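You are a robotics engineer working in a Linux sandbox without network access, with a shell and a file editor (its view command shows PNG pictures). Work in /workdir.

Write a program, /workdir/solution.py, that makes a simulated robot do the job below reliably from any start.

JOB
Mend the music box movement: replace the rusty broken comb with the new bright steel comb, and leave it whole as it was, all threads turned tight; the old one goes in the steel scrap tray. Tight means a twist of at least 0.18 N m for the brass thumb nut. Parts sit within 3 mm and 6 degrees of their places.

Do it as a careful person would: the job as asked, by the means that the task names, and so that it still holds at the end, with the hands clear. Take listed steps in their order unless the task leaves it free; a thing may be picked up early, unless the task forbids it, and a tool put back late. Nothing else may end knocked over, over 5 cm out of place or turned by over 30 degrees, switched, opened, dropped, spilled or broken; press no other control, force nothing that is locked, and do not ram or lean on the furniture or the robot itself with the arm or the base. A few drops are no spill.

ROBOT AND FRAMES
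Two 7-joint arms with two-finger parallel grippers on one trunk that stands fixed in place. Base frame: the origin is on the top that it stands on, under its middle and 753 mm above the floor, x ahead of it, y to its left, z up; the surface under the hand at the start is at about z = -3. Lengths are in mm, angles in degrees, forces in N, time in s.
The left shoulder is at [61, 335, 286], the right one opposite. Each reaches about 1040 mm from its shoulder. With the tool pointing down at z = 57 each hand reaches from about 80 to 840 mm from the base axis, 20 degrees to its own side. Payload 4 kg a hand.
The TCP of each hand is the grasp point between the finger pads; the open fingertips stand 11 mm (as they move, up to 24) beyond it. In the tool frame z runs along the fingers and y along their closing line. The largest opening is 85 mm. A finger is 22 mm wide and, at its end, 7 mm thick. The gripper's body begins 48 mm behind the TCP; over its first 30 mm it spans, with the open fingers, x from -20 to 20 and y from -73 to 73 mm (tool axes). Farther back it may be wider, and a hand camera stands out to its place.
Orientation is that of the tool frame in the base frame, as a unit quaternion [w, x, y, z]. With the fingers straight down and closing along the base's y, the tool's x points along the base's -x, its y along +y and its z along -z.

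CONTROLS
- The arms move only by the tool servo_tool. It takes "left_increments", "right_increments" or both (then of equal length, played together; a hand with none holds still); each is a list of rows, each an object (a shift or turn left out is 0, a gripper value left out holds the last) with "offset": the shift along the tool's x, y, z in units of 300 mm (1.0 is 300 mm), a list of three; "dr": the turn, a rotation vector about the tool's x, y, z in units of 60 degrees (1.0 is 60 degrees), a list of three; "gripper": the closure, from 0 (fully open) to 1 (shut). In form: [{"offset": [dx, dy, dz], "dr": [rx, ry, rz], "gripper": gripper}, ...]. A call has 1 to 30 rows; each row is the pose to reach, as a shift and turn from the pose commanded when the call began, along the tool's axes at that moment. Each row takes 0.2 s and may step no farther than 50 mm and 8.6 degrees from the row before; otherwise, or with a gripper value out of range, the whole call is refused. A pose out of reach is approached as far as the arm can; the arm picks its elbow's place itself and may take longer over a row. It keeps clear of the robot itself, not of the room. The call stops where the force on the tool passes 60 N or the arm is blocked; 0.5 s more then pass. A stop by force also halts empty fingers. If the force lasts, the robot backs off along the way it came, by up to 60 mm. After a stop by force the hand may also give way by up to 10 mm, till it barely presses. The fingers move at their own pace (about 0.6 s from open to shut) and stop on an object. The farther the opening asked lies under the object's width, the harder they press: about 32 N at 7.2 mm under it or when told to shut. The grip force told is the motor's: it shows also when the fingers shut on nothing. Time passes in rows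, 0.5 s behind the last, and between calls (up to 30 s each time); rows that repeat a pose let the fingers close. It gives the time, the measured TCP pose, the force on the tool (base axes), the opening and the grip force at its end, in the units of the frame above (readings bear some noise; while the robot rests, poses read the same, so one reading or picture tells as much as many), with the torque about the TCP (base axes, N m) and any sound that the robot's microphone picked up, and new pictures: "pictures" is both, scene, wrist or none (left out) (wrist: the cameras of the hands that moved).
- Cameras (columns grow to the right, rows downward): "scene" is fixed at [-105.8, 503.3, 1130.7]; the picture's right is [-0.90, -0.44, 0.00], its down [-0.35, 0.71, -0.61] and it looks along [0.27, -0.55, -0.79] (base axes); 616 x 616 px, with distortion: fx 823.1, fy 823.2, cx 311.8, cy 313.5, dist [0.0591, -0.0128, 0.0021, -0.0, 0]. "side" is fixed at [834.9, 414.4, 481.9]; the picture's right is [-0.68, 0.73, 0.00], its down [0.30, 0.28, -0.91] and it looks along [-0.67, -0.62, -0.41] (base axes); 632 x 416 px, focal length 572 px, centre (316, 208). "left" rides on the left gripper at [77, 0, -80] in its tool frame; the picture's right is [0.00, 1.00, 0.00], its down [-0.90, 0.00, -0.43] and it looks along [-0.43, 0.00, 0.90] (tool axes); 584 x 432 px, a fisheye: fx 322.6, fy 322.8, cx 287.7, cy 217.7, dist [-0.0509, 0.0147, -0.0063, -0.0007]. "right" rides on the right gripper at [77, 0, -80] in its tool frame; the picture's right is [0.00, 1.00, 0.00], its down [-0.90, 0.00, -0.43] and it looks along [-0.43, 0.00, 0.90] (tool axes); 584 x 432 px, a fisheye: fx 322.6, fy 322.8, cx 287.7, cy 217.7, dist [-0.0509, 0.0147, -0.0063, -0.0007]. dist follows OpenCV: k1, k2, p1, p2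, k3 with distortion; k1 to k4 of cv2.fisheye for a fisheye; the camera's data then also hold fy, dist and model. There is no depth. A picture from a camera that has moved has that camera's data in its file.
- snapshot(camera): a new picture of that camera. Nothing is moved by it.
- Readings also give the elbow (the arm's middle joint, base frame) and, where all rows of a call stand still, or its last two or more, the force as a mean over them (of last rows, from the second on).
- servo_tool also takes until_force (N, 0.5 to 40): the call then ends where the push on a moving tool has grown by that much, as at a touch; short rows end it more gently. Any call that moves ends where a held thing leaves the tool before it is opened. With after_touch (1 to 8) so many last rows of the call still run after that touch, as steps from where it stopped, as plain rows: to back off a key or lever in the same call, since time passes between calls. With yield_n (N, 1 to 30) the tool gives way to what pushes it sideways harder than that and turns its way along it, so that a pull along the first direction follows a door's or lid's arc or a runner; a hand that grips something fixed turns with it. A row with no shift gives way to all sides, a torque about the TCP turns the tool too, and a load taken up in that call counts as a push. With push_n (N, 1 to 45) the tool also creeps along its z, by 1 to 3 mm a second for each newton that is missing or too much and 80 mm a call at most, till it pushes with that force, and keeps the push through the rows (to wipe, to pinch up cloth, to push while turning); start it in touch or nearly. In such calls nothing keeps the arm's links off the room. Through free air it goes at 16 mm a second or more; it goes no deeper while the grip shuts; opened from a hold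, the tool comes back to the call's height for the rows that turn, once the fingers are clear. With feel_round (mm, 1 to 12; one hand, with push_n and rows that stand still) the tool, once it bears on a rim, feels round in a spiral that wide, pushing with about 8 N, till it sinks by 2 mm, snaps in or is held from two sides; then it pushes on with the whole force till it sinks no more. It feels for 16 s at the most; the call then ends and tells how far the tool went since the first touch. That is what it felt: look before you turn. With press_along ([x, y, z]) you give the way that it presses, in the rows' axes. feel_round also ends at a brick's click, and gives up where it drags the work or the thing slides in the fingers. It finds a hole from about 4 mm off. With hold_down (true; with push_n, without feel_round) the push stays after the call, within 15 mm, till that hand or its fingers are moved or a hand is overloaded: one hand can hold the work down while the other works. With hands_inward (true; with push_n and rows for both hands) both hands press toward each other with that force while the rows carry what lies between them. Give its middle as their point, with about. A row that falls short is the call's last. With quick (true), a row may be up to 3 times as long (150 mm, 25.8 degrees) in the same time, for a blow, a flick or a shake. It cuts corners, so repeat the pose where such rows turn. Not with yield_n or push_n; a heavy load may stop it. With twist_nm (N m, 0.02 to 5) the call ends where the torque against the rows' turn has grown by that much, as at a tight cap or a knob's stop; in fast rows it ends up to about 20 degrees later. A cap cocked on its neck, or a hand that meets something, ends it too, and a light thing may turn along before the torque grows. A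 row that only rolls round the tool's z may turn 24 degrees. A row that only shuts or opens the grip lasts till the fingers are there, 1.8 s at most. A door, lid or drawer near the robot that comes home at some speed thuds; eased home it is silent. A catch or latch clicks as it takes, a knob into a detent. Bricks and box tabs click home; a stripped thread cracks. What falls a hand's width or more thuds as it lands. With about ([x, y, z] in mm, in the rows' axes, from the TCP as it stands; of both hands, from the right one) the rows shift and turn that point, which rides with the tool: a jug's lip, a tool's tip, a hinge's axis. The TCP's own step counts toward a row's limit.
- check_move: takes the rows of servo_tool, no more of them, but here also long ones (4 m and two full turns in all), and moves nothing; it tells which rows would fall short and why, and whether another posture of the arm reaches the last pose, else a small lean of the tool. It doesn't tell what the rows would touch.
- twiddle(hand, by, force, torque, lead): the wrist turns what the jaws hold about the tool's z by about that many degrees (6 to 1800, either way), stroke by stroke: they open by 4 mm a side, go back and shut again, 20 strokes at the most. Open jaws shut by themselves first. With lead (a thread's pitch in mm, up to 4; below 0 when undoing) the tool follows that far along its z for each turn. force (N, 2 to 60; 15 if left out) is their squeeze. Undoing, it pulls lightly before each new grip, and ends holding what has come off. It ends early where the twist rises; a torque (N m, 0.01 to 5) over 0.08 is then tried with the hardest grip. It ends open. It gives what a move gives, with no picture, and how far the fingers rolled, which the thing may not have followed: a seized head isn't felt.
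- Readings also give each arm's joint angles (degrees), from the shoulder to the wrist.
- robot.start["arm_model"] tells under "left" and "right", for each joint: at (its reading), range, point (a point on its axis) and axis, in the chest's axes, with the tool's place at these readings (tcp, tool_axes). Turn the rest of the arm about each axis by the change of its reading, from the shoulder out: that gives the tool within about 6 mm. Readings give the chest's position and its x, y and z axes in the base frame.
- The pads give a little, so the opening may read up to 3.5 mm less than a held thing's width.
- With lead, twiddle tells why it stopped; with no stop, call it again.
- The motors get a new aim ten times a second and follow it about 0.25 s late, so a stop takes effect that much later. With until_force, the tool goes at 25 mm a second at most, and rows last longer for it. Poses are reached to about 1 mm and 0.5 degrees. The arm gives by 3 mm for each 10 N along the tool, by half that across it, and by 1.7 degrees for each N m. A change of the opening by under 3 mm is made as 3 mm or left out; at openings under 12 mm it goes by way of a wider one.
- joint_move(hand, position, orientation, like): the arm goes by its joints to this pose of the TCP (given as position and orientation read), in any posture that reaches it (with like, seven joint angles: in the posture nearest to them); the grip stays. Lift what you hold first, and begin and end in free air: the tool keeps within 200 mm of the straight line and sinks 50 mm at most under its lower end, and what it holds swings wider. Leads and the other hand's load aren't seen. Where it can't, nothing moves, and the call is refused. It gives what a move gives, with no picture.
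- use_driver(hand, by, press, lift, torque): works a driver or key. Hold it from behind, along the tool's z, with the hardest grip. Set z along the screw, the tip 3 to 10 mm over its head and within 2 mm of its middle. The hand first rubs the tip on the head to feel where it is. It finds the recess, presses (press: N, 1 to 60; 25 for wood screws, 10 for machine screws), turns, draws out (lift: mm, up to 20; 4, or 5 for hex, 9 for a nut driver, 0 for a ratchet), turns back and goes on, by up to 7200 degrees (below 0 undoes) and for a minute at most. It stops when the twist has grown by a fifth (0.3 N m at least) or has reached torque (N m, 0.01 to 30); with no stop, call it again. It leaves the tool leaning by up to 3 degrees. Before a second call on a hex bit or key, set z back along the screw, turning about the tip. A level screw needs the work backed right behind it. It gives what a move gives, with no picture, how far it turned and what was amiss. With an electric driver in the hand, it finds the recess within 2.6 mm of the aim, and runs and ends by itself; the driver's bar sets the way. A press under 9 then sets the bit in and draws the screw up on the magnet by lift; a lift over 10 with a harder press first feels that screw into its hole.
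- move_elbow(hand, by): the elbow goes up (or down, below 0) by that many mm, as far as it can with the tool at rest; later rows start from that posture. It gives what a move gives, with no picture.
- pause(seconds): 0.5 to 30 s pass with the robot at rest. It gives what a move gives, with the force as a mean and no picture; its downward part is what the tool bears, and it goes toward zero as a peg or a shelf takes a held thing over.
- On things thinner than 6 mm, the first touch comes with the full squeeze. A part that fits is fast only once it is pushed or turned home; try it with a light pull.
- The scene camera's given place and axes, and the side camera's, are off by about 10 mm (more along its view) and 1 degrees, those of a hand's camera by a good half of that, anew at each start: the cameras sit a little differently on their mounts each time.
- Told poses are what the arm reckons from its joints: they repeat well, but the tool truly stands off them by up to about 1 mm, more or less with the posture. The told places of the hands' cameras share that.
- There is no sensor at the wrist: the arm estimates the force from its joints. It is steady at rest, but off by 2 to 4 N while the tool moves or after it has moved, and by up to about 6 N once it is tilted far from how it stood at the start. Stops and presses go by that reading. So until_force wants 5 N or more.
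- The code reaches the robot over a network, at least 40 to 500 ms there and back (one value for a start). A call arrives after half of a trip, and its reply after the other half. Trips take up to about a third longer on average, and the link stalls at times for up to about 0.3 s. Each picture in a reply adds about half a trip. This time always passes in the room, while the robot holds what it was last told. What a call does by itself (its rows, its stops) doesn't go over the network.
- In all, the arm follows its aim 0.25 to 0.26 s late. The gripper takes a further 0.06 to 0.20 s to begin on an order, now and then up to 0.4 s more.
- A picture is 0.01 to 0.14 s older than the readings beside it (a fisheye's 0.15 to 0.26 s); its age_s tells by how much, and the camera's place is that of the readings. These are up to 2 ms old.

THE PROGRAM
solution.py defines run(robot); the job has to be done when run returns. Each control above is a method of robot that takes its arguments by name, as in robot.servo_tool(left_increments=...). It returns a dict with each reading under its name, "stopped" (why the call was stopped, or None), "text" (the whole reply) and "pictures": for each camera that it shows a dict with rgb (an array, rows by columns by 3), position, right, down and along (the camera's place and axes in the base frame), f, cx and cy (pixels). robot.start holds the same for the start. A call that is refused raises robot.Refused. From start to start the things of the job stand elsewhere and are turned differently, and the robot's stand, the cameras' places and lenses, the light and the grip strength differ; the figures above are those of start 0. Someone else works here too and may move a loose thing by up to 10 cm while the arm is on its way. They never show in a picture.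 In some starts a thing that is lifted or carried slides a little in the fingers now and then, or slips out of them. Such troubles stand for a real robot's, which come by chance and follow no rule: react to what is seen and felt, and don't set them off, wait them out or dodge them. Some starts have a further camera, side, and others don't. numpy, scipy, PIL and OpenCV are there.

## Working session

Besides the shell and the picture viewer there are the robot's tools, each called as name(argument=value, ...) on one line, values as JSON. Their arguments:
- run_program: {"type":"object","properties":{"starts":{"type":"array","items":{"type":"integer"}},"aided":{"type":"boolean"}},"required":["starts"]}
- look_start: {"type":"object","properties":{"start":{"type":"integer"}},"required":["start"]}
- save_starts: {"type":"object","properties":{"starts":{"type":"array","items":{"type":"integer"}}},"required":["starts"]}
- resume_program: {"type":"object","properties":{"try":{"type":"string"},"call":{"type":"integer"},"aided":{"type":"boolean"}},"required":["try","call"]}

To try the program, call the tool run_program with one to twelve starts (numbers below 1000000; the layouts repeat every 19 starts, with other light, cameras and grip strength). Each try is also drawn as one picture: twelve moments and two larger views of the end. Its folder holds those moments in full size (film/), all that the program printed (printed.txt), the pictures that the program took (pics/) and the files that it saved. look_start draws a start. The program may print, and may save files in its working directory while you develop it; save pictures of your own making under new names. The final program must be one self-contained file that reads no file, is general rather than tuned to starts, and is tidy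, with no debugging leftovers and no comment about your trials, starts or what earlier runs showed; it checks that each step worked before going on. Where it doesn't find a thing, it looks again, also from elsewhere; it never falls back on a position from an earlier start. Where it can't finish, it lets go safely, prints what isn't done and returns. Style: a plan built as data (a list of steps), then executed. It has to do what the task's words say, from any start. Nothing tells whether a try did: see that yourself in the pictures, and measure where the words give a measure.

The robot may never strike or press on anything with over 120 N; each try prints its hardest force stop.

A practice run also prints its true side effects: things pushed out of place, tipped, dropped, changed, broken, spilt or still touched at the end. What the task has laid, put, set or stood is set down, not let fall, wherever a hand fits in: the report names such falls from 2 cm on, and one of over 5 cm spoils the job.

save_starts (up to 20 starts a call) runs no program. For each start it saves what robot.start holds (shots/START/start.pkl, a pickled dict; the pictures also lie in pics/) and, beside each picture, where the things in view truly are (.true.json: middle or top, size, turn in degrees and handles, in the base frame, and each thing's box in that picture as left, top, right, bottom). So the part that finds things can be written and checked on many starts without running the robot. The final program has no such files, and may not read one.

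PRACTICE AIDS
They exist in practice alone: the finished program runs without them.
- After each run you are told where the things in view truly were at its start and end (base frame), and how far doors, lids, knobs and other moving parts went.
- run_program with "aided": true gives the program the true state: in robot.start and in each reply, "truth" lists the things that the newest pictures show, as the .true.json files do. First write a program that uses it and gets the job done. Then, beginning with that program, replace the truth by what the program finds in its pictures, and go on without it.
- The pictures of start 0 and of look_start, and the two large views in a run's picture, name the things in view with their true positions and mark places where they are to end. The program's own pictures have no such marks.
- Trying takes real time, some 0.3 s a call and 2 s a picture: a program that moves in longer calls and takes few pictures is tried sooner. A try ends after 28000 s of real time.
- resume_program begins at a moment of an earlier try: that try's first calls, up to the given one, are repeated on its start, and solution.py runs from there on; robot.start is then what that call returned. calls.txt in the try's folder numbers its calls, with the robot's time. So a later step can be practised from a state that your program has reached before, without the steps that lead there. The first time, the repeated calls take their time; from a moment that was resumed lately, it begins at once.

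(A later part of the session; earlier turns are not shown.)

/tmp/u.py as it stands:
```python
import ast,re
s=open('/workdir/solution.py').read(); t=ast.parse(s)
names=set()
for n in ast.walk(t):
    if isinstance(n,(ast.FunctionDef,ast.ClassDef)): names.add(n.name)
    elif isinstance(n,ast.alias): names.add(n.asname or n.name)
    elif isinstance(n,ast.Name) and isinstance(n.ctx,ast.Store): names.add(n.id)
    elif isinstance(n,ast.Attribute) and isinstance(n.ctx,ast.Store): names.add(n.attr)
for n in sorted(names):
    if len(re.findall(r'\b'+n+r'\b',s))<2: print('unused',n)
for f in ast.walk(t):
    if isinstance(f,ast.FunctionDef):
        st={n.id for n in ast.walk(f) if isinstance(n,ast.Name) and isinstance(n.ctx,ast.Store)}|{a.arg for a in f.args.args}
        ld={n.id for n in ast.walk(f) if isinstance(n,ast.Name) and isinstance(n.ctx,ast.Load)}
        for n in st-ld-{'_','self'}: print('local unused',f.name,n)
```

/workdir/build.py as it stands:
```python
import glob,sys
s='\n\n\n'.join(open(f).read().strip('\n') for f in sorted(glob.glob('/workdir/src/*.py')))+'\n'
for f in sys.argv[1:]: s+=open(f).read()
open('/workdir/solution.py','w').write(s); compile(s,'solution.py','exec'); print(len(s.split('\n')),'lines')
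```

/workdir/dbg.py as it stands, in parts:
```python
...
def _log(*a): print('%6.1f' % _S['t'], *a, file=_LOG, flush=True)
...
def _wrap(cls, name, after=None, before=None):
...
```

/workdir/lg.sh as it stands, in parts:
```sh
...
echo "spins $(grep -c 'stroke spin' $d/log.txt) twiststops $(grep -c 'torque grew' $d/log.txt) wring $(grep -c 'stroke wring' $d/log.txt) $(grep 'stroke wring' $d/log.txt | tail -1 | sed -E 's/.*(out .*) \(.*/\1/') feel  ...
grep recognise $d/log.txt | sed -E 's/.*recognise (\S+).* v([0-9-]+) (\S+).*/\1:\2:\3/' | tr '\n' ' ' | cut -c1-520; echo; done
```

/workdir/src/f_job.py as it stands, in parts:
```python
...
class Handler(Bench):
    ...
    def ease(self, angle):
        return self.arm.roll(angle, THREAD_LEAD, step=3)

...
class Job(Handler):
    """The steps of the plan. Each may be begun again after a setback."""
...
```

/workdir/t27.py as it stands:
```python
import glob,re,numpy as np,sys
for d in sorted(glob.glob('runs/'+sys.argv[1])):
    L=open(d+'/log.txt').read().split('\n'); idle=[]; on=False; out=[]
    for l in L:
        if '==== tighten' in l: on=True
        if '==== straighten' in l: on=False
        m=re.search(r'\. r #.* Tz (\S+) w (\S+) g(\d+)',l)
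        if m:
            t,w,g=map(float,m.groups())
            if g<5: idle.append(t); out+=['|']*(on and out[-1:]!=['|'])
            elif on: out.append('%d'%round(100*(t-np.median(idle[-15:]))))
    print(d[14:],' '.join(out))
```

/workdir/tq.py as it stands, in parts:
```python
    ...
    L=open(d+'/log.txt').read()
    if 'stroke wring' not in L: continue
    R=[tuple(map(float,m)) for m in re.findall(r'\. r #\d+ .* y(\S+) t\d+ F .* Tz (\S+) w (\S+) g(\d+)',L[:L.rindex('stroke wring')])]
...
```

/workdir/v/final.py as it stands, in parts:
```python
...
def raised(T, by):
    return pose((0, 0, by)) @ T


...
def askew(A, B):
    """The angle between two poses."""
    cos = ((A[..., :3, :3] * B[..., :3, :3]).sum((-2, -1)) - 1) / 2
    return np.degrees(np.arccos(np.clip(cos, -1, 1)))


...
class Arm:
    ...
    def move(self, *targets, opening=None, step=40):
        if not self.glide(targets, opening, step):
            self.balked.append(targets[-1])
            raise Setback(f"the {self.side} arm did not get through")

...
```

run_program(starts=[1,2,3,4,5,6])

```text
start 1: the program ran to its end; ended at 835 s after 406 calls; force stops 0; side effects: none; picture: runs/031_start1/film.png
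truly, at the start (base frame, mm): music box movement middle [261.0, -45.0, 42.0], turned -97.0 degrees; bright steel comb middle [191.0, 127.0, 10.0], turned 104.0 degrees; black clamp bar middle [231.0, -42.0, 60.0], turned -97.0 degrees; brass thumb nut middle [231.0, -42.0, 72.0], turned -97.0 degrees; rusty broken comb middle [245.0, -43.0, 50.0], turned -97.0 degrees; steel scrap tray top [219.0, -232.0, 9.0], turned -97.0 degrees; yellow model bakery middle [633.0, -262.0, 66.0], turned 82.0 degrees; music box movement leaflet middle [482.0, -87.0, 129.0], turned -97.0 degrees; blue model chapel middle [618.0, -374.0, 78.0], turned 82.0 degrees; black light hub middle [655.0, -101.0, 31.0], turned 82.0 degrees; steel scrap tray middle [219.0, -232.0, 14.0], turned -97.0 degrees; red project board middle [261.0, -45.0, 1.0], turned -97.0 degrees; brown project board middle [760.0, -116.0, 16.0], turned 82.0 degrees; green model mill middle [692.0, 171.0, 71.0], turned 82.0 degrees
truly, at the end (base frame, mm): music box movement middle [260.0, -46.0, 42.0], turned -96.0 degrees; bright steel comb middle [244.0, -44.0, 50.0], turned -96.0 degrees; black clamp bar middle [231.0, -43.0, 60.0], turned -96.0 degrees; brass thumb nut middle [231.0, -43.0, 72.0], turned -145.0 degrees; rusty broken comb middle [219.0, -232.0, 14.0], turned 174.0 degrees; steel scrap tray top [219.0, -232.0, 9.0], turned -97.0 degrees
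Setback: something lies where the nut was to go
Setback: something lies where the bar was to go
The comb is replaced and the nut is tight.

start 2: the program ran to its end; ended at 709 s after 404 calls; force stops 0; side effects: none; picture: runs/031_start2/film.png
truly, at the start (base frame, mm): music box movement middle [284.0, -36.0, 40.0], turned -93.0 degrees; bright steel comb middle [255.0, 127.0, 9.0], turned -154.0 degrees; black clamp bar middle [254.0, -34.0, 59.0], turned -93.0 degrees; brass thumb nut middle [254.0, -34.0, 71.0], turned -93.0 degrees; rusty broken comb middle [267.0, -35.0, 49.0], turned -93.0 degrees; steel scrap tray top [253.0, -224.0, 7.0], turned -93.0 degrees; music box movement leaflet middle [502.0, -32.0, 128.0], turned -92.0 degrees; yellow model bakery middle [673.0, -220.0, 65.0], turned 87.0 degrees; blue model chapel middle [667.0, -332.0, 77.0], turned 87.0 degrees; red model lodge middle [691.0, 104.0, 68.0], turned 87.0 degrees; steel scrap tray middle [253.0, -224.0, 12.0], turned -93.0 degrees; green model mill middle [697.0, 217.0, 70.0], turned 87.0 degrees; black light hub middle [682.0, -58.0, 29.0], turned 87.0 degrees; red project board middle [284.0, -36.0, -1.0], turned -93.0 degrees; brown project board middle [787.0, -64.0, 14.0], turned 87.0 degrees
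truly, at the end (base frame, mm): music box movement middle [282.0, -37.0, 40.0], turned -93.0 degrees; bright steel comb middle [265.0, -36.0, 49.0], turned -93.0 degrees; black clamp bar middle [252.0, -35.0, 59.0], turned -93.0 degrees; brass thumb nut middle [252.0, -36.0, 71.0], turned -100.0 degrees; rusty broken comb middle [253.0, -225.0, 13.0], turned 177.0 degrees; steel scrap tray top [253.0, -224.0, 7.0], turned -93.0 degrees
The comb is replaced and the nut is tight.

start 3: the program ran to its end; ended at 752 s after 427 calls; force stops 0; side effects: none; picture: runs/031_start3/film.png
truly, at the start (base frame, mm): music box movement middle [273.0, -13.0, 39.0], turned -95.0 degrees; bright steel comb middle [194.0, 235.0, 8.0], turned -15.0 degrees; black clamp bar middle [243.0, -10.0, 57.0], turned -95.0 degrees; brass thumb nut middle [243.0, -10.0, 69.0], turned -95.0 degrees; rusty broken comb middle [256.0, -11.0, 48.0], turned -95.0 degrees; steel scrap tray top [235.0, -200.0, 6.0], turned -95.0 degrees; music box movement leaflet middle [492.0, 24.0, 127.0], turned -94.0 degrees; yellow model bakery middle [655.0, -210.0, 64.0], turned 85.0 degrees; blue model chapel middle [645.0, -323.0, 76.0], turned 85.0 degrees; red model lodge middle [685.0, 113.0, 66.0], turned 85.0 degrees; green model mill middle [695.0, 225.0, 69.0], turned 85.0 degrees; red project board middle [273.0, -13.0, -2.0], turned -95.0 degrees; black light hub middle [670.0, -49.0, 28.0], turned 85.0 degrees; steel scrap tray middle [235.0, -200.0, 11.0], turned -95.0 degrees; white plug middle [749.0, -261.0, 9.0], turned 85.0 degrees
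truly, at the end (base frame, mm): music box movement middle [275.0, -12.0, 39.0], turned -96.0 degrees; bright steel comb middle [259.0, -11.0, 47.0], turned -96.0 degrees; black clamp bar middle [245.0, -10.0, 57.0], turned -95.0 degrees; brass thumb nut middle [245.0, -10.0, 69.0], turned -145.0 degrees; rusty broken comb middle [236.0, -200.0, 12.0], turned 175.0 degrees; steel scrap tray top [236.0, -200.0, 6.0], turned -95.0 degrees
The comb is replaced and the nut is tight.

start 4: the program ran to its end; ended at 871 s after 428 calls; force stops 0; side effects: none; picture: runs/031_start4/film.png
truly, at the start (base frame, mm): music box movement middle [267.0, -51.0, 40.0], turned -100.0 degrees; bright steel comb middle [218.0, 176.0, 8.0], turned -34.0 degrees; black clamp bar middle [237.0, -46.0, 58.0], turned -100.0 degrees; brass thumb nut middle [237.0, -46.0, 70.0], turned -100.0 degrees; rusty broken comb middle [251.0, -48.0, 48.0], turned -100.0 degrees; steel scrap tray top [215.0, -235.0, 7.0], turned -100.0 degrees; music box movement leaflet middle [464.0, -167.0, 127.0], turned -99.0 degrees; yellow model bakery middle [632.0, -279.0, 64.0], turned 80.0 degrees; blue model chapel middle [613.0, -390.0, 76.0], turned 80.0 degrees; red model lodge middle [687.0, 41.0, 67.0], turned 80.0 degrees; green model mill middle [707.0, 152.0, 69.0], turned 80.0 degrees; black light hub middle [660.0, -119.0, 29.0], turned 80.0 degrees; red project board middle [267.0, -51.0, -1.0], turned -100.0 degrees; steel scrap tray middle [215.0, -235.0, 12.0], turned -100.0 degrees; white plug middle [752.0, -165.0, 10.0], turned 80.0 degrees; brown project board middle [764.0, -137.0, 14.0], turned 80.0 degrees
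truly, at the end (base frame, mm): music box movement middle [267.0, -49.0, 40.0], turned -100.0 degrees; bright steel comb middle [251.0, -46.0, 48.0], turned -100.0 degrees; black clamp bar middle [237.0, -44.0, 58.0], turned -100.0 degrees; brass thumb nut middle [237.0, -44.0, 70.0], turned -166.0 degrees; rusty broken comb middle [214.0, -234.0, 12.0], turned 170.0 degrees; steel scrap tray top [215.0, -235.0, 7.0], turned -100.0 degrees
The comb is replaced and the nut is tight.

start 5: the program ran to its end; ended at 926 s after 443 calls; force stops 0; side effects: none; picture: runs/031_start5/film.png
truly, at the start (base frame, mm): music box movement middle [299.0, -1.0, 36.0], turned -91.0 degrees; bright steel comb middle [203.0, 188.0, 5.0], turned -19.0 degrees; black clamp bar middle [269.0, -1.0, 55.0], turned -91.0 degrees; brass thumb nut middle [269.0, -1.0, 67.0], turned -91.0 degrees; rusty broken comb middle [283.0, -1.0, 45.0], turned -91.0 degrees; steel scrap tray top [275.0, -191.0, 3.0], turned -91.0 degrees; music box movement leaflet middle [524.0, 13.0, 124.0], turned -91.0 degrees; blue model chapel middle [693.0, -284.0, 73.0], turned 89.0 degrees; yellow model bakery middle [695.0, -171.0, 61.0], turned 89.0 degrees; red model lodge middle [701.0, 153.0, 64.0], turned 89.0 degrees; steel scrap tray middle [275.0, -191.0, 8.0], turned -91.0 degrees; red project board middle [299.0, -1.0, -5.0], turned -91.0 degrees; green model mill middle [704.0, 266.0, 66.0], turned 89.0 degrees
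truly, at the end (base frame, mm): music box movement middle [299.0, -2.0, 36.0], turned -91.0 degrees; bright steel comb middle [283.0, -2.0, 45.0], turned -92.0 degrees; black clamp bar middle [269.0, -1.0, 55.0], turned -92.0 degrees; brass thumb nut middle [269.0, -2.0, 67.0], turned 35.0 degrees; rusty broken comb middle [274.0, -192.0, 9.0], turned 179.0 degrees; steel scrap tray top [276.0, -191.0, 3.0], turned -91.0 degrees
The comb is replaced and the nut is tight.

start 6: the program ran to its end; ended at 797 s after 457 calls; force stops 0; side effects: none; picture: runs/031_start6/film.png
truly, at the start (base frame, mm): music box movement middle [240.0, 6.0, 40.0], turned -85.0 degrees; bright steel comb middle [164.0, 227.0, 8.0], turned 146.0 degrees; black clamp bar middle [211.0, 4.0, 58.0], turned -85.0 degrees; brass thumb nut middle [210.0, 4.0, 70.0], turned -85.0 degrees; rusty broken comb middle [224.0, 5.0, 48.0], turned -85.0 degrees; steel scrap tray top [236.0, -185.0, 7.0], turned -85.0 degrees; music box movement leaflet middle [458.0, 25.0, 127.0], turned -85.0 degrees; yellow model bakery middle [652.0, -122.0, 64.0], turned 95.0 degrees; green model mill middle [615.0, 314.0, 69.0], turned 95.0 degrees; blue model chapel middle [661.0, -234.0, 76.0], turned 95.0 degrees; steel scrap tray middle [236.0, -185.0, 12.0], turned -85.0 degrees; red project board middle [240.0, 6.0, -1.0], turned -85.0 degrees; black light hub middle [638.0, 40.0, 29.0], turned 95.0 degrees
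truly, at the end (base frame, mm): music box movement middle [242.0, 5.0, 40.0], turned -85.0 degrees; bright steel comb middle [226.0, 3.0, 48.0], turned -86.0 degrees; black clamp bar middle [212.0, 2.0, 58.0], turned -85.0 degrees; brass thumb nut middle [212.0, 2.0, 70.0], turned -101.0 degrees; rusty broken comb middle [237.0, -186.0, 12.0], turned 5.0 degrees; steel scrap tray top [237.0, -185.0, 7.0], turned -85.0 degrees
The comb is replaced and the nut is tight.
```

```bash
cd /workdir && for d in runs/031_*; do echo "== $d"; grep -E 'SETBACK|Traceback| release (nut|bar)' $d/log.txt | grep -vE 'h[4-6][0-9]\.' | cut -c1-90; grep recognise $d/log.txt | sed -E 's/.*recognise (\S+).* v([0-9-]+) (\S+).*/\1:\2:\3/' | tr '\n' ' ' | cut -c1-330; echo; done; grep -B8 -h 'release nut.*h14.9' runs/02[78]_*/log.txt | cut -c1-170
```

```text
== runs/031_start1
 259.3 SETBACK forced nut mode 0
 269.5 SETBACK in set_down something lies where the nut was to go
 279.4 release nut at[308.8 109.7  12.7] y-97 t0 h0.6
 294.8 SETBACK forced bar mode 0
 324.0 SETBACK in set_down something lies where the bar was to go
 334.7 release bar at[298.6 192.8   9. ] y84 t0 h-0.1
new:1-4:0.79 new:5-6:0.75 nut:27-28:0.85 new:29-30:0.73 bar:36-37:0.87 old:47-48:0.79 new:49-50:0.75 new:54-55:0.80 bar:56-57:0.87 bar:61-62:0.67 nut:63-64:0.85 nut:68-69:0.71 nut:88-89:0.60 nut:88-90:0.60 old:91-92:0.79 

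== runs/031_start2
 228.2 SETBACK forced nut mode 2
 236.0 release nut at[236.2 139.5  22.6] y-64 t0 h11.3
 258.5 release nut at[324.9 181.6  11.8] y-93 t0 h0.5
 272.6 SETBACK forced bar mode 2
 295.0 release bar at[226.8 208.2   8.7] y87 t0 h0.4
new:1-4:0.87 new:5-6:0.83 nut:26-27:0.79 nut:30-31:0.86 new:32-33:0.81 bar:38-39:0.84 old:49-50:0.75 new:51-52:0.79 new:56-57:0.87 bar:58-59:0.83 bar:63-64:0.68 nut:65-66:0.86 nut:70-71:0.74 nut:90-91:0.64 old:92-93:0.75 

== runs/031_start3
 236.0 SETBACK forced nut mode 1
 243.5 release nut at[281.1 146.5  10.5] y-96 t0 h0.3
 257.0 SETBACK forced bar mode 1
 292.2 release bar at[207.3 211.   23.2] y105 t15 h16.2
 314.0 release bar at[218.2 133.2   6.3] y84 t0 h-0.9
new:1-4:0.00 new:5-6:0.71 new:7-8:0.74 nut:28-29:0.84 new:30-31:0.73 bar:36-37:0.74 bar:40-41:0.86 old:51-52:0.75 new:53-54:0.77 new:58-59:0.82 bar:60-61:0.85 bar:65-66:0.68 nut:67-68:0.83 nut:72-73:0.74 nut:93-94:0.66 old:95-96:0.73 

== runs/031_start4
 263.4 SETBACK forced nut mode 2
 273.8 release nut at[228.  155.3  21.3] y-94 t0 h10.9
 301.9 release nut at[285.8 108.9  10.2] y-131 t0 h-0.2
 318.9 SETBACK forced bar mode 2
 351.6 release bar at[340.5 179.    9.6] y80 t0 h2.2
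new:1-4:0.68 new:5-6:0.78 nut:26-27:0.74 nut:30-31:0.84 new:32-33:0.77 bar:38-39:0.85 old:49-50:0.79 new:51-52:0.78 new:56-57:0.79 bar:58-59:0.85 bar:63-64:0.68 nut:65-66:0.81 nut:70-71:0.72 nut:92-93:0.63 nut:92-94:0.64 old:95-96:0.80 

== runs/031_start5
 269.7 SETBACK forced nut mode 2
 281.7 release nut at[177.2 170.9  11.3] y12 t16 h5.1
 300.2 SETBACK forced bar mode 2
 333.3 release bar at[292.7 157.8   5.6] y89 t0 h2.1
 493.5 release nut at[314.8 238.2   6.8] y179 t0 h0.3
 502.7 uncover SETBACK True (2s)
new:1-4:0.73 new:5-6:0.70 nut:26-27:0.71 new:28-29:0.64 bar:34-35:0.86 old:45-46:0.75 new:47-48:0.64 nut:49-50:0.71 nut:53-54:0.84 new:55-56:0.71 new:60-61:0.80 bar:62-63:0.86 bar:67-68:0.70 nut:69-70:0.83 nut:74-75:0.72 nut:95-96:0.56 nut:95-97:0.59 nut:95-98:0.61 old:99-100:0.76 

== runs/031_start6
 244.2 SETBACK forced nut mode 2
 267.2 release nut at[163.8 249.5  21.9] y26 t0 h11.3
 292.8 release nut at[238.2 165.6  16.6] y-86 t0 h6.0
 306.0 SETBACK forced bar mode 2
 329.9 release bar at[161.  139.    7.7] y94 t0 h0.1
new:1-4:0.00 new:5-6:0.87 new:7-8:0.86 nut:28-29:0.82 nut:32-33:0.87 new:34-35:0.83 bar:40-41:0.85 old:51-52:0.74 new:53-54:0.82 new:58-59:0.86 bar:60-61:0.86 bar:65-66:0.72 nut:67-68:0.87 nut:72-73:0.71 nut:94-95:0.61 nut:94-96:0.61 old:97-98:0.80 

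 320.0 settle miss [-0.5 -0.3 -0.4]
 320.9    . l #150 [258.7  77.1  66.7] y59 t15 F [1.3 0.3 0. ] Tz -0.01 w 38.2 g0 J [ 49  33 -20 122  36  42  24] 
 320.9 settle miss [0.1 0.6 0.9]
 320.9    . look 35
 323.4    . l #152 [260.8  81.2  48.9] y59 t15 F [ 0.6 -0.5  0.5] Tz 0.13 w 38.2 g0 J [ 50  35 -18 123  38  39  22] until_force 
 324.6    . l #153 [260.7  81.2  49. ] y59 t15 F [ 0.4 -0.7  0.6] Tz 0.13 w 26.5 g36 J [ 50  35 -18 123  38  39  22] 
 329.4    . l #154 [341.2 182.8  34.2] y90 t60 F [-0.3 -1.3  0.6] Tz -0.01 w 26.1 g36 J [-65  86 -60 130  37  21  81] 
 332.7    . l #155 [341.3 182.6  20. ] y90 t60 F [-1.3  0.   1.3] Tz 0.28 w 25.4 g36 J [-65  88 -58 129  38  20  82] until_force 
 332.7 release nut at[341.3 165.9  11.1] y90 t105 h14.9
```

```bash
cd /workdir && grep -B3 'release nut.*h6.0' runs/031_start6/log.txt | cut -c1-230; cat > dbg5.py <<'EOF'

# forced: the first tight stroke is lifted a little and run on, so that the movement is dragged round
_wr = Job.wring; _G = {'n': 0}
def wring(self, angle):
    r = _wr(self, angle)
    if r and not _G['n']:
        _G['n'] = 1; _log('SETBACK forced drag')
        self.arm.move(raised(self.arm.aim, 2.5)); self.ease(25); self.arm.move(raised(self.arm.aim, -2.5))
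        return False
    return r
Job.wring = wring
_wrap(Job, 'straighten', lambda s, r: 'askew %.1f' % askew(s.movement.pose, s.home), lambda s: 'askew %.1f' % askew(s.movement.pose, s.home))
EOF
python build.py dbg.py dbg2.py dbg5.py
```

```text
 289.5    . r #155 [216.4 188.7  38.3] y-54 t0 F [-2.2 -1.1  0.7] Tz 0.01 w 26.7 g43 J [ 91  51  32  86 -32  51  77] 
 290.9    . r #156 [238.4 165.1  37.3] y-86 t0 F [-2.5 -0.4  0. ] Tz 0.04 w 26.7 g42 J [ 92  52  39  90 -39  52  55] 
 292.8    . r #157 [238.2 165.6  33.6] y-86 t0 F [-1.1 -1.6  1.6] Tz 0.01 w 26.7 g42 J [ 92  52  39  90 -39  52  55] until_force 
 292.8 release nut at[238.2 165.6  16.6] y-86 t0 h6.0
1674 lines
```

run_program(starts=[700022,700026,7,8,9,10])

```text
start 700022: the program ran to its end; ended at 1019 s after 594 calls; force stops 0; side effects: none; picture: runs/032_start700022/film.png
truly, at the start (base frame, mm): music box movement middle [299.0, -1.0, 45.0], turned -91.0 degrees; bright steel comb middle [203.0, 188.0, 14.0], turned -19.0 degrees; black clamp bar middle [269.0, -1.0, 63.0], turned -91.0 degrees; brass thumb nut middle [269.0, -1.0, 75.0], turned -91.0 degrees; rusty broken comb middle [283.0, -1.0, 53.0], turned -91.0 degrees; steel scrap tray top [275.0, -191.0, 12.0], turned -91.0 degrees; music box movement leaflet middle [524.0, 13.0, 132.0], turned -91.0 degrees; steel scrap tray middle [275.0, -191.0, 17.0], turned -91.0 degrees; green model mill middle [704.0, 266.0, 74.0], turned 89.0 degrees; red model lodge middle [701.0, 153.0, 72.0], turned 89.0 degrees; red project board middle [299.0, -1.0, 4.0], turned -91.0 degrees; yellow model bakery middle [695.0, -171.0, 69.0], turned 89.0 degrees; blue model chapel middle [693.0, -284.0, 81.0], turned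 89.0 degrees; black light hub middle [698.0, -9.0, 34.0], turned 89.0 degrees; white plug middle [800.0, 194.0, 15.0], turned 89.0 degrees
truly, at the end (base frame, mm): music box movement middle [300.0, -2.0, 45.0], turned -92.0 degrees; bright steel comb middle [284.0, -1.0, 53.0], turned -91.0 degrees; black clamp bar middle [270.0, -1.0, 63.0], turned -91.0 degrees; brass thumb nut middle [270.0, -1.0, 75.0], turned -55.0 degrees; rusty broken comb middle [275.0, -191.0, 17.0], turned 179.0 degrees; steel scrap tray top [276.0, -191.0, 12.0], turned -91.0 degrees
Setback: drop
Setback: drop
Setback: drop
Setback: the bar slipped out of the fingers
Setback: the fingers missed the bar
Setback: the fingers missed the bar
The comb is replaced and the nut is tight.

start 700026: the program ran to its end; ended at 1074 s after 558 calls; force stops 0; side effects: none; picture: runs/032_start700026/film.png
truly, at the start (base frame, mm): music box movement middle [299.0, 17.0, 38.0], turned -86.0 degrees; bright steel comb middle [281.0, 180.0, 6.0], turned 165.0 degrees; black clamp bar middle [269.0, 15.0, 56.0], turned -86.0 degrees; brass thumb nut middle [269.0, 15.0, 68.0], turned -86.0 degrees; rusty broken comb middle [283.0, 16.0, 46.0], turned -86.0 degrees; steel scrap tray top [292.0, -174.0, 5.0], turned -86.0 degrees; music box movement leaflet middle [520.0, -3.0, 125.0], turned -88.0 degrees; steel scrap tray middle [292.0, -174.0, 10.0], turned -86.0 degrees; red project board middle [299.0, 17.0, -3.0], turned -86.0 degrees; red model lodge middle [686.0, 206.0, 65.0], turned 94.0 degrees; green model mill middle [678.0, 319.0, 67.0], turned 94.0 degrees; blue model chapel middle [715.0, -230.0, 74.0], turned 94.0 degrees; black light hub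 middle [697.0, 44.0, 27.0], turned 94.0 degrees
truly, at the end (base frame, mm): music box movement middle [299.0, 17.0, 38.0], turned -87.0 degrees; bright steel comb middle [283.0, 17.0, 46.0], turned -88.0 degrees; black clamp bar middle [269.0, 16.0, 56.0], turned 92.0 degrees; brass thumb nut middle [269.0, 16.0, 68.0], turned -5.0 degrees; rusty broken comb middle [291.0, -174.0, 10.0], turned -177.0 degrees; steel scrap tray top [292.0, -173.0, 5.0], turned -86.0 degrees
Setback: drop
Setback: drop
Setback: drop
Setback: drop
Setback: the fingers missed the bar
The comb is replaced and the nut is tight.

start 7: the program ran to its end; ended at 895 s after 500 calls; force stops 0; side effects: none; picture: runs/032_start7/film.png
truly, at the start (base frame, mm): music box movement middle [218.0, -5.0, 38.0], turned -105.0 degrees; bright steel comb middle [151.0, 171.0, 4.0], turned -170.0 degrees; black clamp bar middle [189.0, 2.0, 57.0], turned -105.0 degrees; brass thumb nut middle [189.0, 2.0, 69.0], turned -105.0 degrees; rusty broken comb middle [202.0, -1.0, 47.0], turned -105.0 degrees; steel scrap tray top [150.0, -184.0, 5.0], turned -105.0 degrees; music box movement leaflet middle [430.0, -69.0, 126.0], turned -104.0 degrees; yellow model bakery middle [563.0, -263.0, 63.0], turned 75.0 degrees; red model lodge middle [645.0, 51.0, 66.0], turned 75.0 degrees; black light hub middle [604.0, -106.0, 27.0], turned 75.0 degrees; green model mill middle [673.0, 160.0, 68.0], turned 75.0 degrees; blue model chapel middle [535.0, -372.0, 75.0], turned 75.0 degrees; red project board middle [218.0, -5.0, -3.0], turned -105.0 degrees; brown project board middle [706.0, -132.0, 12.0], turned 75.0 degrees; steel scrap tray middle [150.0, -184.0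, 10.0], turned -105.0 degrees
truly, at the end (base frame, mm): music box movement middle [219.0, -5.0, 38.0], turned -106.0 degrees; bright steel comb middle [203.0, -1.0, 47.0], turned -106.0 degrees; black clamp bar middle [190.0, 3.0, 57.0], turned -106.0 degrees; brass thumb nut middle [190.0, 3.0, 69.0], turned -133.0 degrees; rusty broken comb middle [151.0, -188.0, 11.0], turned -105.0 degrees; steel scrap tray top [151.0, -184.0, 5.0], turned -105.0 degrees
Setback: drop
Setback: drop
The comb is replaced and the nut is tight.

start 8: the program ran to its end; ended at 865 s after 532 calls; force stops 0; side effects: none; picture: runs/032_start8/film.png
truly, at the start (base frame, mm): music box movement middle [289.0, 10.0, 38.0], turned -85.0 degrees; bright steel comb middle [156.0, 179.0, 1.0], turned 66.0 degrees; black clamp bar middle [259.0, 7.0, 56.0], turned -85.0 degrees; brass thumb nut middle [259.0, 7.0, 68.0], turned -85.0 degrees; rusty broken comb middle [272.0, 8.0, 46.0], turned -85.0 degrees; steel scrap tray top [286.0, -181.0, 5.0], turned -85.0 degrees; music box movement leaflet middle [512.0, 0.0, 125.0], turned -85.0 degrees; blue model chapel middle [711.0, -227.0, 74.0], turned 95.0 degrees; yellow model bakery middle [701.0, -114.0, 62.0], turned 95.0 degrees; steel scrap tray middle [286.0, -181.0, 10.0], turned -85.0 degrees; red model lodge middle [671.0, 208.0, 65.0], turned 95.0 degrees; green model mill middle [660.0, 321.0, 67.0], turned 95.0 degrees; black light hub middle [686.0, 47.0, 27.0], turned 95.0 degrees; red project board middle [289.0, 10.0, -3.0], turned -85.0 degrees
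truly, at the end (base frame, mm): music box movement middle [288.0, 6.0, 38.0], turned -94.0 degrees; bright steel comb middle [272.0, 7.0, 46.0], turned -94.0 degrees; black clamp bar middle [259.0, 8.0, 56.0], turned -93.0 degrees; brass thumb nut middle [258.0, 8.0, 68.0], turned -90.0 degrees; rusty broken comb middle [286.0, -181.0, 10.0], turned -174.0 degrees; steel scrap tray top [286.0, -181.0, 5.0], turned -85.0 degrees
Setback: drop
Setback: drop
Setback: the bar slipped out of the fingers
The comb is replaced and the nut is tight.

start 9: the program ran to its end; ended at 904 s after 521 calls; force stops 0; side effects: none; picture: runs/032_start9/film.png
truly, at the start (base frame, mm): music box movement middle [299.0, 17.0, 38.0], turned -86.0 degrees; bright steel comb middle [281.0, 180.0, 6.0], turned 165.0 degrees; black clamp bar middle [269.0, 15.0, 56.0], turned -86.0 degrees; brass thumb nut middle [269.0, 15.0, 68.0], turned -86.0 degrees; rusty broken comb middle [283.0, 16.0, 46.0], turned -86.0 degrees; steel scrap tray top [292.0, -174.0, 5.0], turned -86.0 degrees; music box movement leaflet middle [520.0, -3.0, 126.0], turned -88.0 degrees; red model lodge middle [686.0, 206.0, 65.0], turned 94.0 degrees; red project board middle [299.0, 17.0, -3.0], turned -86.0 degrees; steel scrap tray middle [292.0, -174.0, 10.0], turned -86.0 degrees; green model mill middle [678.0, 319.0, 68.0], turned 94.0 degrees; black light hub middle [697.0, 44.0, 27.0], turned 94.0 degrees; yellow model bakery middle [708.0, -117.0, 63.0], turned 94.0 degrees; blue model chapel middle [715.0, -230.0, 75.0], turned 94.0 degrees
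truly, at the end (base frame, mm): music box movement middle [299.0, 15.0, 38.0], turned -91.0 degrees; bright steel comb middle [283.0, 15.0, 46.0], turned -91.0 degrees; black clamp bar middle [270.0, 15.0, 56.0], turned -90.0 degrees; brass thumb nut middle [269.0, 15.0, 68.0], turned -85.0 degrees; rusty broken comb middle [293.0, -176.0, 10.0], turned -88.0 degrees; steel scrap tray top [292.0, -176.0, 5.0], turned -88.0 degrees
Setback: drop
Setback: drop
Setback: drop
Setback: the new comb slipped out of the fingers
Setback: the nut is not where it was
The comb is replaced and the nut is tight.

start 10: the program ran to its end; ended at 1112 s after 667 calls; force stops 0; side effects: none; picture: runs/032_start10/film.png
truly, at the start (base frame, mm): music box movement middle [293.0, 25.0, 42.0], turned -87.0 degrees; bright steel comb middle [192.0, 244.0, 11.0], turned 106.0 degrees; black clamp bar middle [263.0, 24.0, 60.0], turned -87.0 degrees; brass thumb nut middle [263.0, 24.0, 72.0], turned -87.0 degrees; rusty broken comb middle [276.0, 24.0, 51.0], turned -87.0 degrees; steel scrap tray top [283.0, -166.0, 9.0], turned -87.0 degrees; music box movement leaflet middle [509.0, 36.0, 130.0], turned -87.0 degrees; green model mill middle [681.0, 302.0, 72.0], turned 92.0 degrees; red model lodge middle [686.0, 189.0, 69.0], turned 92.0 degrees; steel scrap tray middle [283.0, -166.0, 14.0], turned -87.0 degrees; red project board middle [293.0, 25.0, 1.0], turned -87.0 degrees; blue model chapel middle [703.0, -248.0, 79.0], turned 92.0 degrees; black light hub middle [692.0, 27.0, 31.0], turned 92.0 degrees; white plug middle [782.0, 235.0, 12.0], turned 92.0 degrees
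truly, at the end (base frame, mm): music box movement middle [292.0, 24.0, 42.0], turned -88.0 degrees; bright steel comb middle [277.0, 24.0, 50.0], turned -88.0 degrees; black clamp bar middle [263.0, 23.0, 60.0], turned -88.0 degrees; brass thumb nut middle [262.0, 23.0, 72.0], turned -78.0 degrees; rusty broken comb middle [282.0, -165.0, 15.0], turned -176.0 degrees; steel scrap tray top [282.0, -165.0, 9.0], turned -87.0 degrees
Setback: drop
Setback: drop
Setback: the bar has slid in the fingers
Setback: the hands find no way to take the nut
Setback: drop
Setback: drop
Setback: the nut has slid in the fingers
Setback: the nut does not come to lie where it should
The comb is replaced and the nut is tight.
```

```bash
cd /workdir; for d in runs/032_*; do echo "== $d"; sed -n '/==== tighten/,/==== see_seated/p' $d/log.txt | grep -E 'SETBACK|stroke|straighten' | sed -E 's/ nut None.*//; s/ \([0-9]+s\)//; s/^ *[0-9.]+ //; s/stroke wring //' | tr '\n' ';' | cut -c1-620; echo; done; python t27.py '032_*' | cut -c1-220
```

```text
== runs/032_start10
SETBACK forced drag;[63.   1.5] out 0 drag 4.3 up -53;[63.   2.9] out 1 drag 0.1 up -66;[63.  3.] out 1 drag 8.9 up -106;carry_out ==== straighten () #637;

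== runs/032_start7
[63.   1.5] out 0 drag 0.2 up -33;SETBACK forced drag;[63.   1.6] out 0 drag 23.0 up -98;straighten askew 23.6;straighten askew 0.8;[63.   4.5] out 1 drag 0.2 up -132;[63.   4.5] out 1 drag 0.2 up -159;carry_out ==== straighten () #477;

== runs/032_start700022
[63.   1.5] out 0 drag 0.2 up -32;SETBACK forced drag;[63.   1.6] out 0 drag 25.2 up -88;straighten askew 24.0;straighten askew 1.1;[63.   4.5] out 1 drag 0.0 up -115;[63.   4.5] out 1 drag -0.0 up -142;carry_out ==== straighten () #571;

== runs/032_start700026
SETBACK forced drag;[63.   1.5] out 0 drag 25.2 up -26;straighten askew 25.0;straighten askew 1.2;[63.   4.5] out 1 drag -0.0 up -53;[63.   4.5] out 1 drag -0.1 up -73;carry_out ==== straighten () #533;

== runs/032_start8
[63.   1.5] out 0 drag -0.1 up -33;[63.   1.5] out 0 drag 0.1 up -96;SETBACK forced drag;[63.   1.5] out 0 drag 25.2 up -116;straighten askew 23.4;straighten askew 1.0;[63.   4.5] out 1 drag 0.1 up -129;[63.   4.5] out 1 drag 8.2 up -169;carry_out ==== straighten () #509;

== runs/032_start9
[63.   1.5] out 0 drag -0.0 up -33;SETBACK forced drag;[63.   1.5] out 0 drag 25.6 up -74;straighten askew 26.4;straighten askew 1.2;[63.   4.5] out 1 drag -0.2 up -87;[63.   4.5] out 1 drag 3.2 up -125;carry_out ==== straighten () #498;

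10 | -4 -4 7 7 4 5 -1 11 23 53 30 19 24 14 | 11 21 58 56 | 29 10 44 23 11 13 23 43 44 |
7 | 12 9 2 14 15 17 -1 8 9 7 11 | -14 -13 -5 -4 1 -2 16 12 27 48 57 19 5 4 | 1 -50 | 0 2 10 -8 62 40 32 | 0 -5 -4 6 64 49 |
700022 | 5 5 20 8 3 -3 11 2 15 11 -3 | -18 -18 21 19 -5 12 21 33 37 44 27 21 11 | -3 -34 | 12 2 -2 22 58 48 | 12 6 -6 3 64 41 |
700026 | 4 2 7 9 11 14 18 34 41 50 11 19 0 | -10 -54 | -5 -14 -13 53 62 39 | -1 -1 7 25 49 |
8 | 10 10 -1 14 10 4 16 8 21 11 11 | 2 2 3 5 9 5 11 20 9 16 30 | 5 8 31 49 64 47 23 18 | 2 -40 | 11 16 57 41 | -1 -2 26 15 10 -22 17 36 63 |
9 | -2 -2 11 5 5 10 4 17 9 3 10 | 1 -5 7 -3 24 29 47 48 8 2 14 | 2 -49 | 6 19 64 40 | 1 1 34 38 26 6 49 59 |
```

```bash
cd /workdir && f() { grep -E 'SETBACK|recognise|choose' $1/log.txt | grep -B$3 -A1 "$2" | sed -E 's/ \([0-9]+s\)//' | cut -c1-125; }; f runs/032_start700022 'missed the bar' 3; echo; f runs/032_start10 'no way' 4; echo; grep -B3 'missed the bar' runs/032_start7000*/log.txt | grep ' \. [lr] ' | cut -d- -f2- | cut -c1-190
```

```text
 502.6 SETBACK in carry the bar slipped out of the fingers
 511.1 recognise bar v70-71 0.83 bar at[272.4  65.6  36.3] y-5 t0
 511.1 choose bar hold [ 0.  -0.  26.4] p0.0 w50 goal [-0.  0. 51.] t0
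 520.8 SETBACK in take the fingers missed the bar
 531.6 recognise bar v74-75 0.81 bar at[272.4  65.7  36.3] y-5 t0
 531.6 choose bar hold [-0.   0.  26.4] p-0.0 w50 goal [-0.  0. 51.] t0
 543.8 SETBACK in take the fingers missed the bar
 555.0 recognise bar v78-79 0.83 bar at[272.4  65.3  34.9] y-5 t0

 596.2 recognise nut v82-86 0.46 nut at[316.3 164.8  11.1] y176 t180
 599.2 recognise nut v82-87 0.55 nut at[316.3 164.7   6.5] y-90 t0
 626.1 choose None
 626.1 drag_clear SETBACK drag nut at[316.3 164.7   6.5] y-90 t0
 626.1 SETBACK in drag_clear the hands find no way to take the nut
 632.8 recognise nut v88-89 0.62 nut at[318.  164.3  10.3] y90 t0

 520.0    . r #292 [272.7  66.2  71. ] y175 t0 F [-0.3  1.1 -0.3] Tz -0.16 w 62.5 g0 J [ 63  36   2 104  -2  39 -64] until_force 
 520.8    . r #293 [272.8  66.   71. ] y175 t0 F [-0.1  0.9 -0.5] Tz -0.16 w 62.5 g0 J [ 63  36   2 104  -2  39 -64] 
 543.0    . r #311 [272.5  65.7  71. ] y-5 t0 F [-1.7 -0.4 -0.3] Tz 0.05 w 62.5 g0 J [ 34  45 -43 103  40  48  78] until_force 
 543.8    . r #312 [272.8  65.6  71.1] y-5 t0 F [-1.3 -0.4 -0.6] Tz 0.06 w 62.5 g0 J [ 34  45 -43 103  40  48  78] 
 597.1    . r #300 [254.2 140.   35.1] y-6 t30 F [ 1.  -1.1  0.8] Tz -0.24 w 62.0 g0 J [ 27  69 -56  78  26  64  98] until_force 
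 598.1    . r #301 [254.5 140.   35.2] y-6 t30 F [ 1.1 -1.2  0.6] Tz -0.23 w 62.0 g0 J [ 26  69 -56  78  26  64  98] 
```

```bash
cd /workdir && python build.py && python /tmp/u.py; awk 'length>120' solution.py | wc -l; grep -nE 'truth|open\(|pickle|_log|dbg' solution.py; diff v/final.py solution.py | grep -c '^[<>]'; cp solution.py v/final2.py; sed -n '/def tighten_nut/,/def see_seated/p' solution.py
```

```text
1562 lines
0
59
    def tighten_nut(self):
        """Turns on till two strokes feel tight, bearing down the harder the more the movement turns along."""
        self.reach_round_nut()
        dragged = tight_strokes = 0
        for _ in range(20):
            tight, slid = self.stroke(self.wring, 63, 1.5 + np.clip(dragged, 0, 9) / 3)
            dragged += slid
            tight_strokes += tight
            if tight_strokes > 1:
                return
            if askew(self.movement.pose, self.home) > 15:
                self.straighten()
                self.reach_round_nut()
        raise Setback("the nut does not get tight")

    def see_seated(self, name):
```

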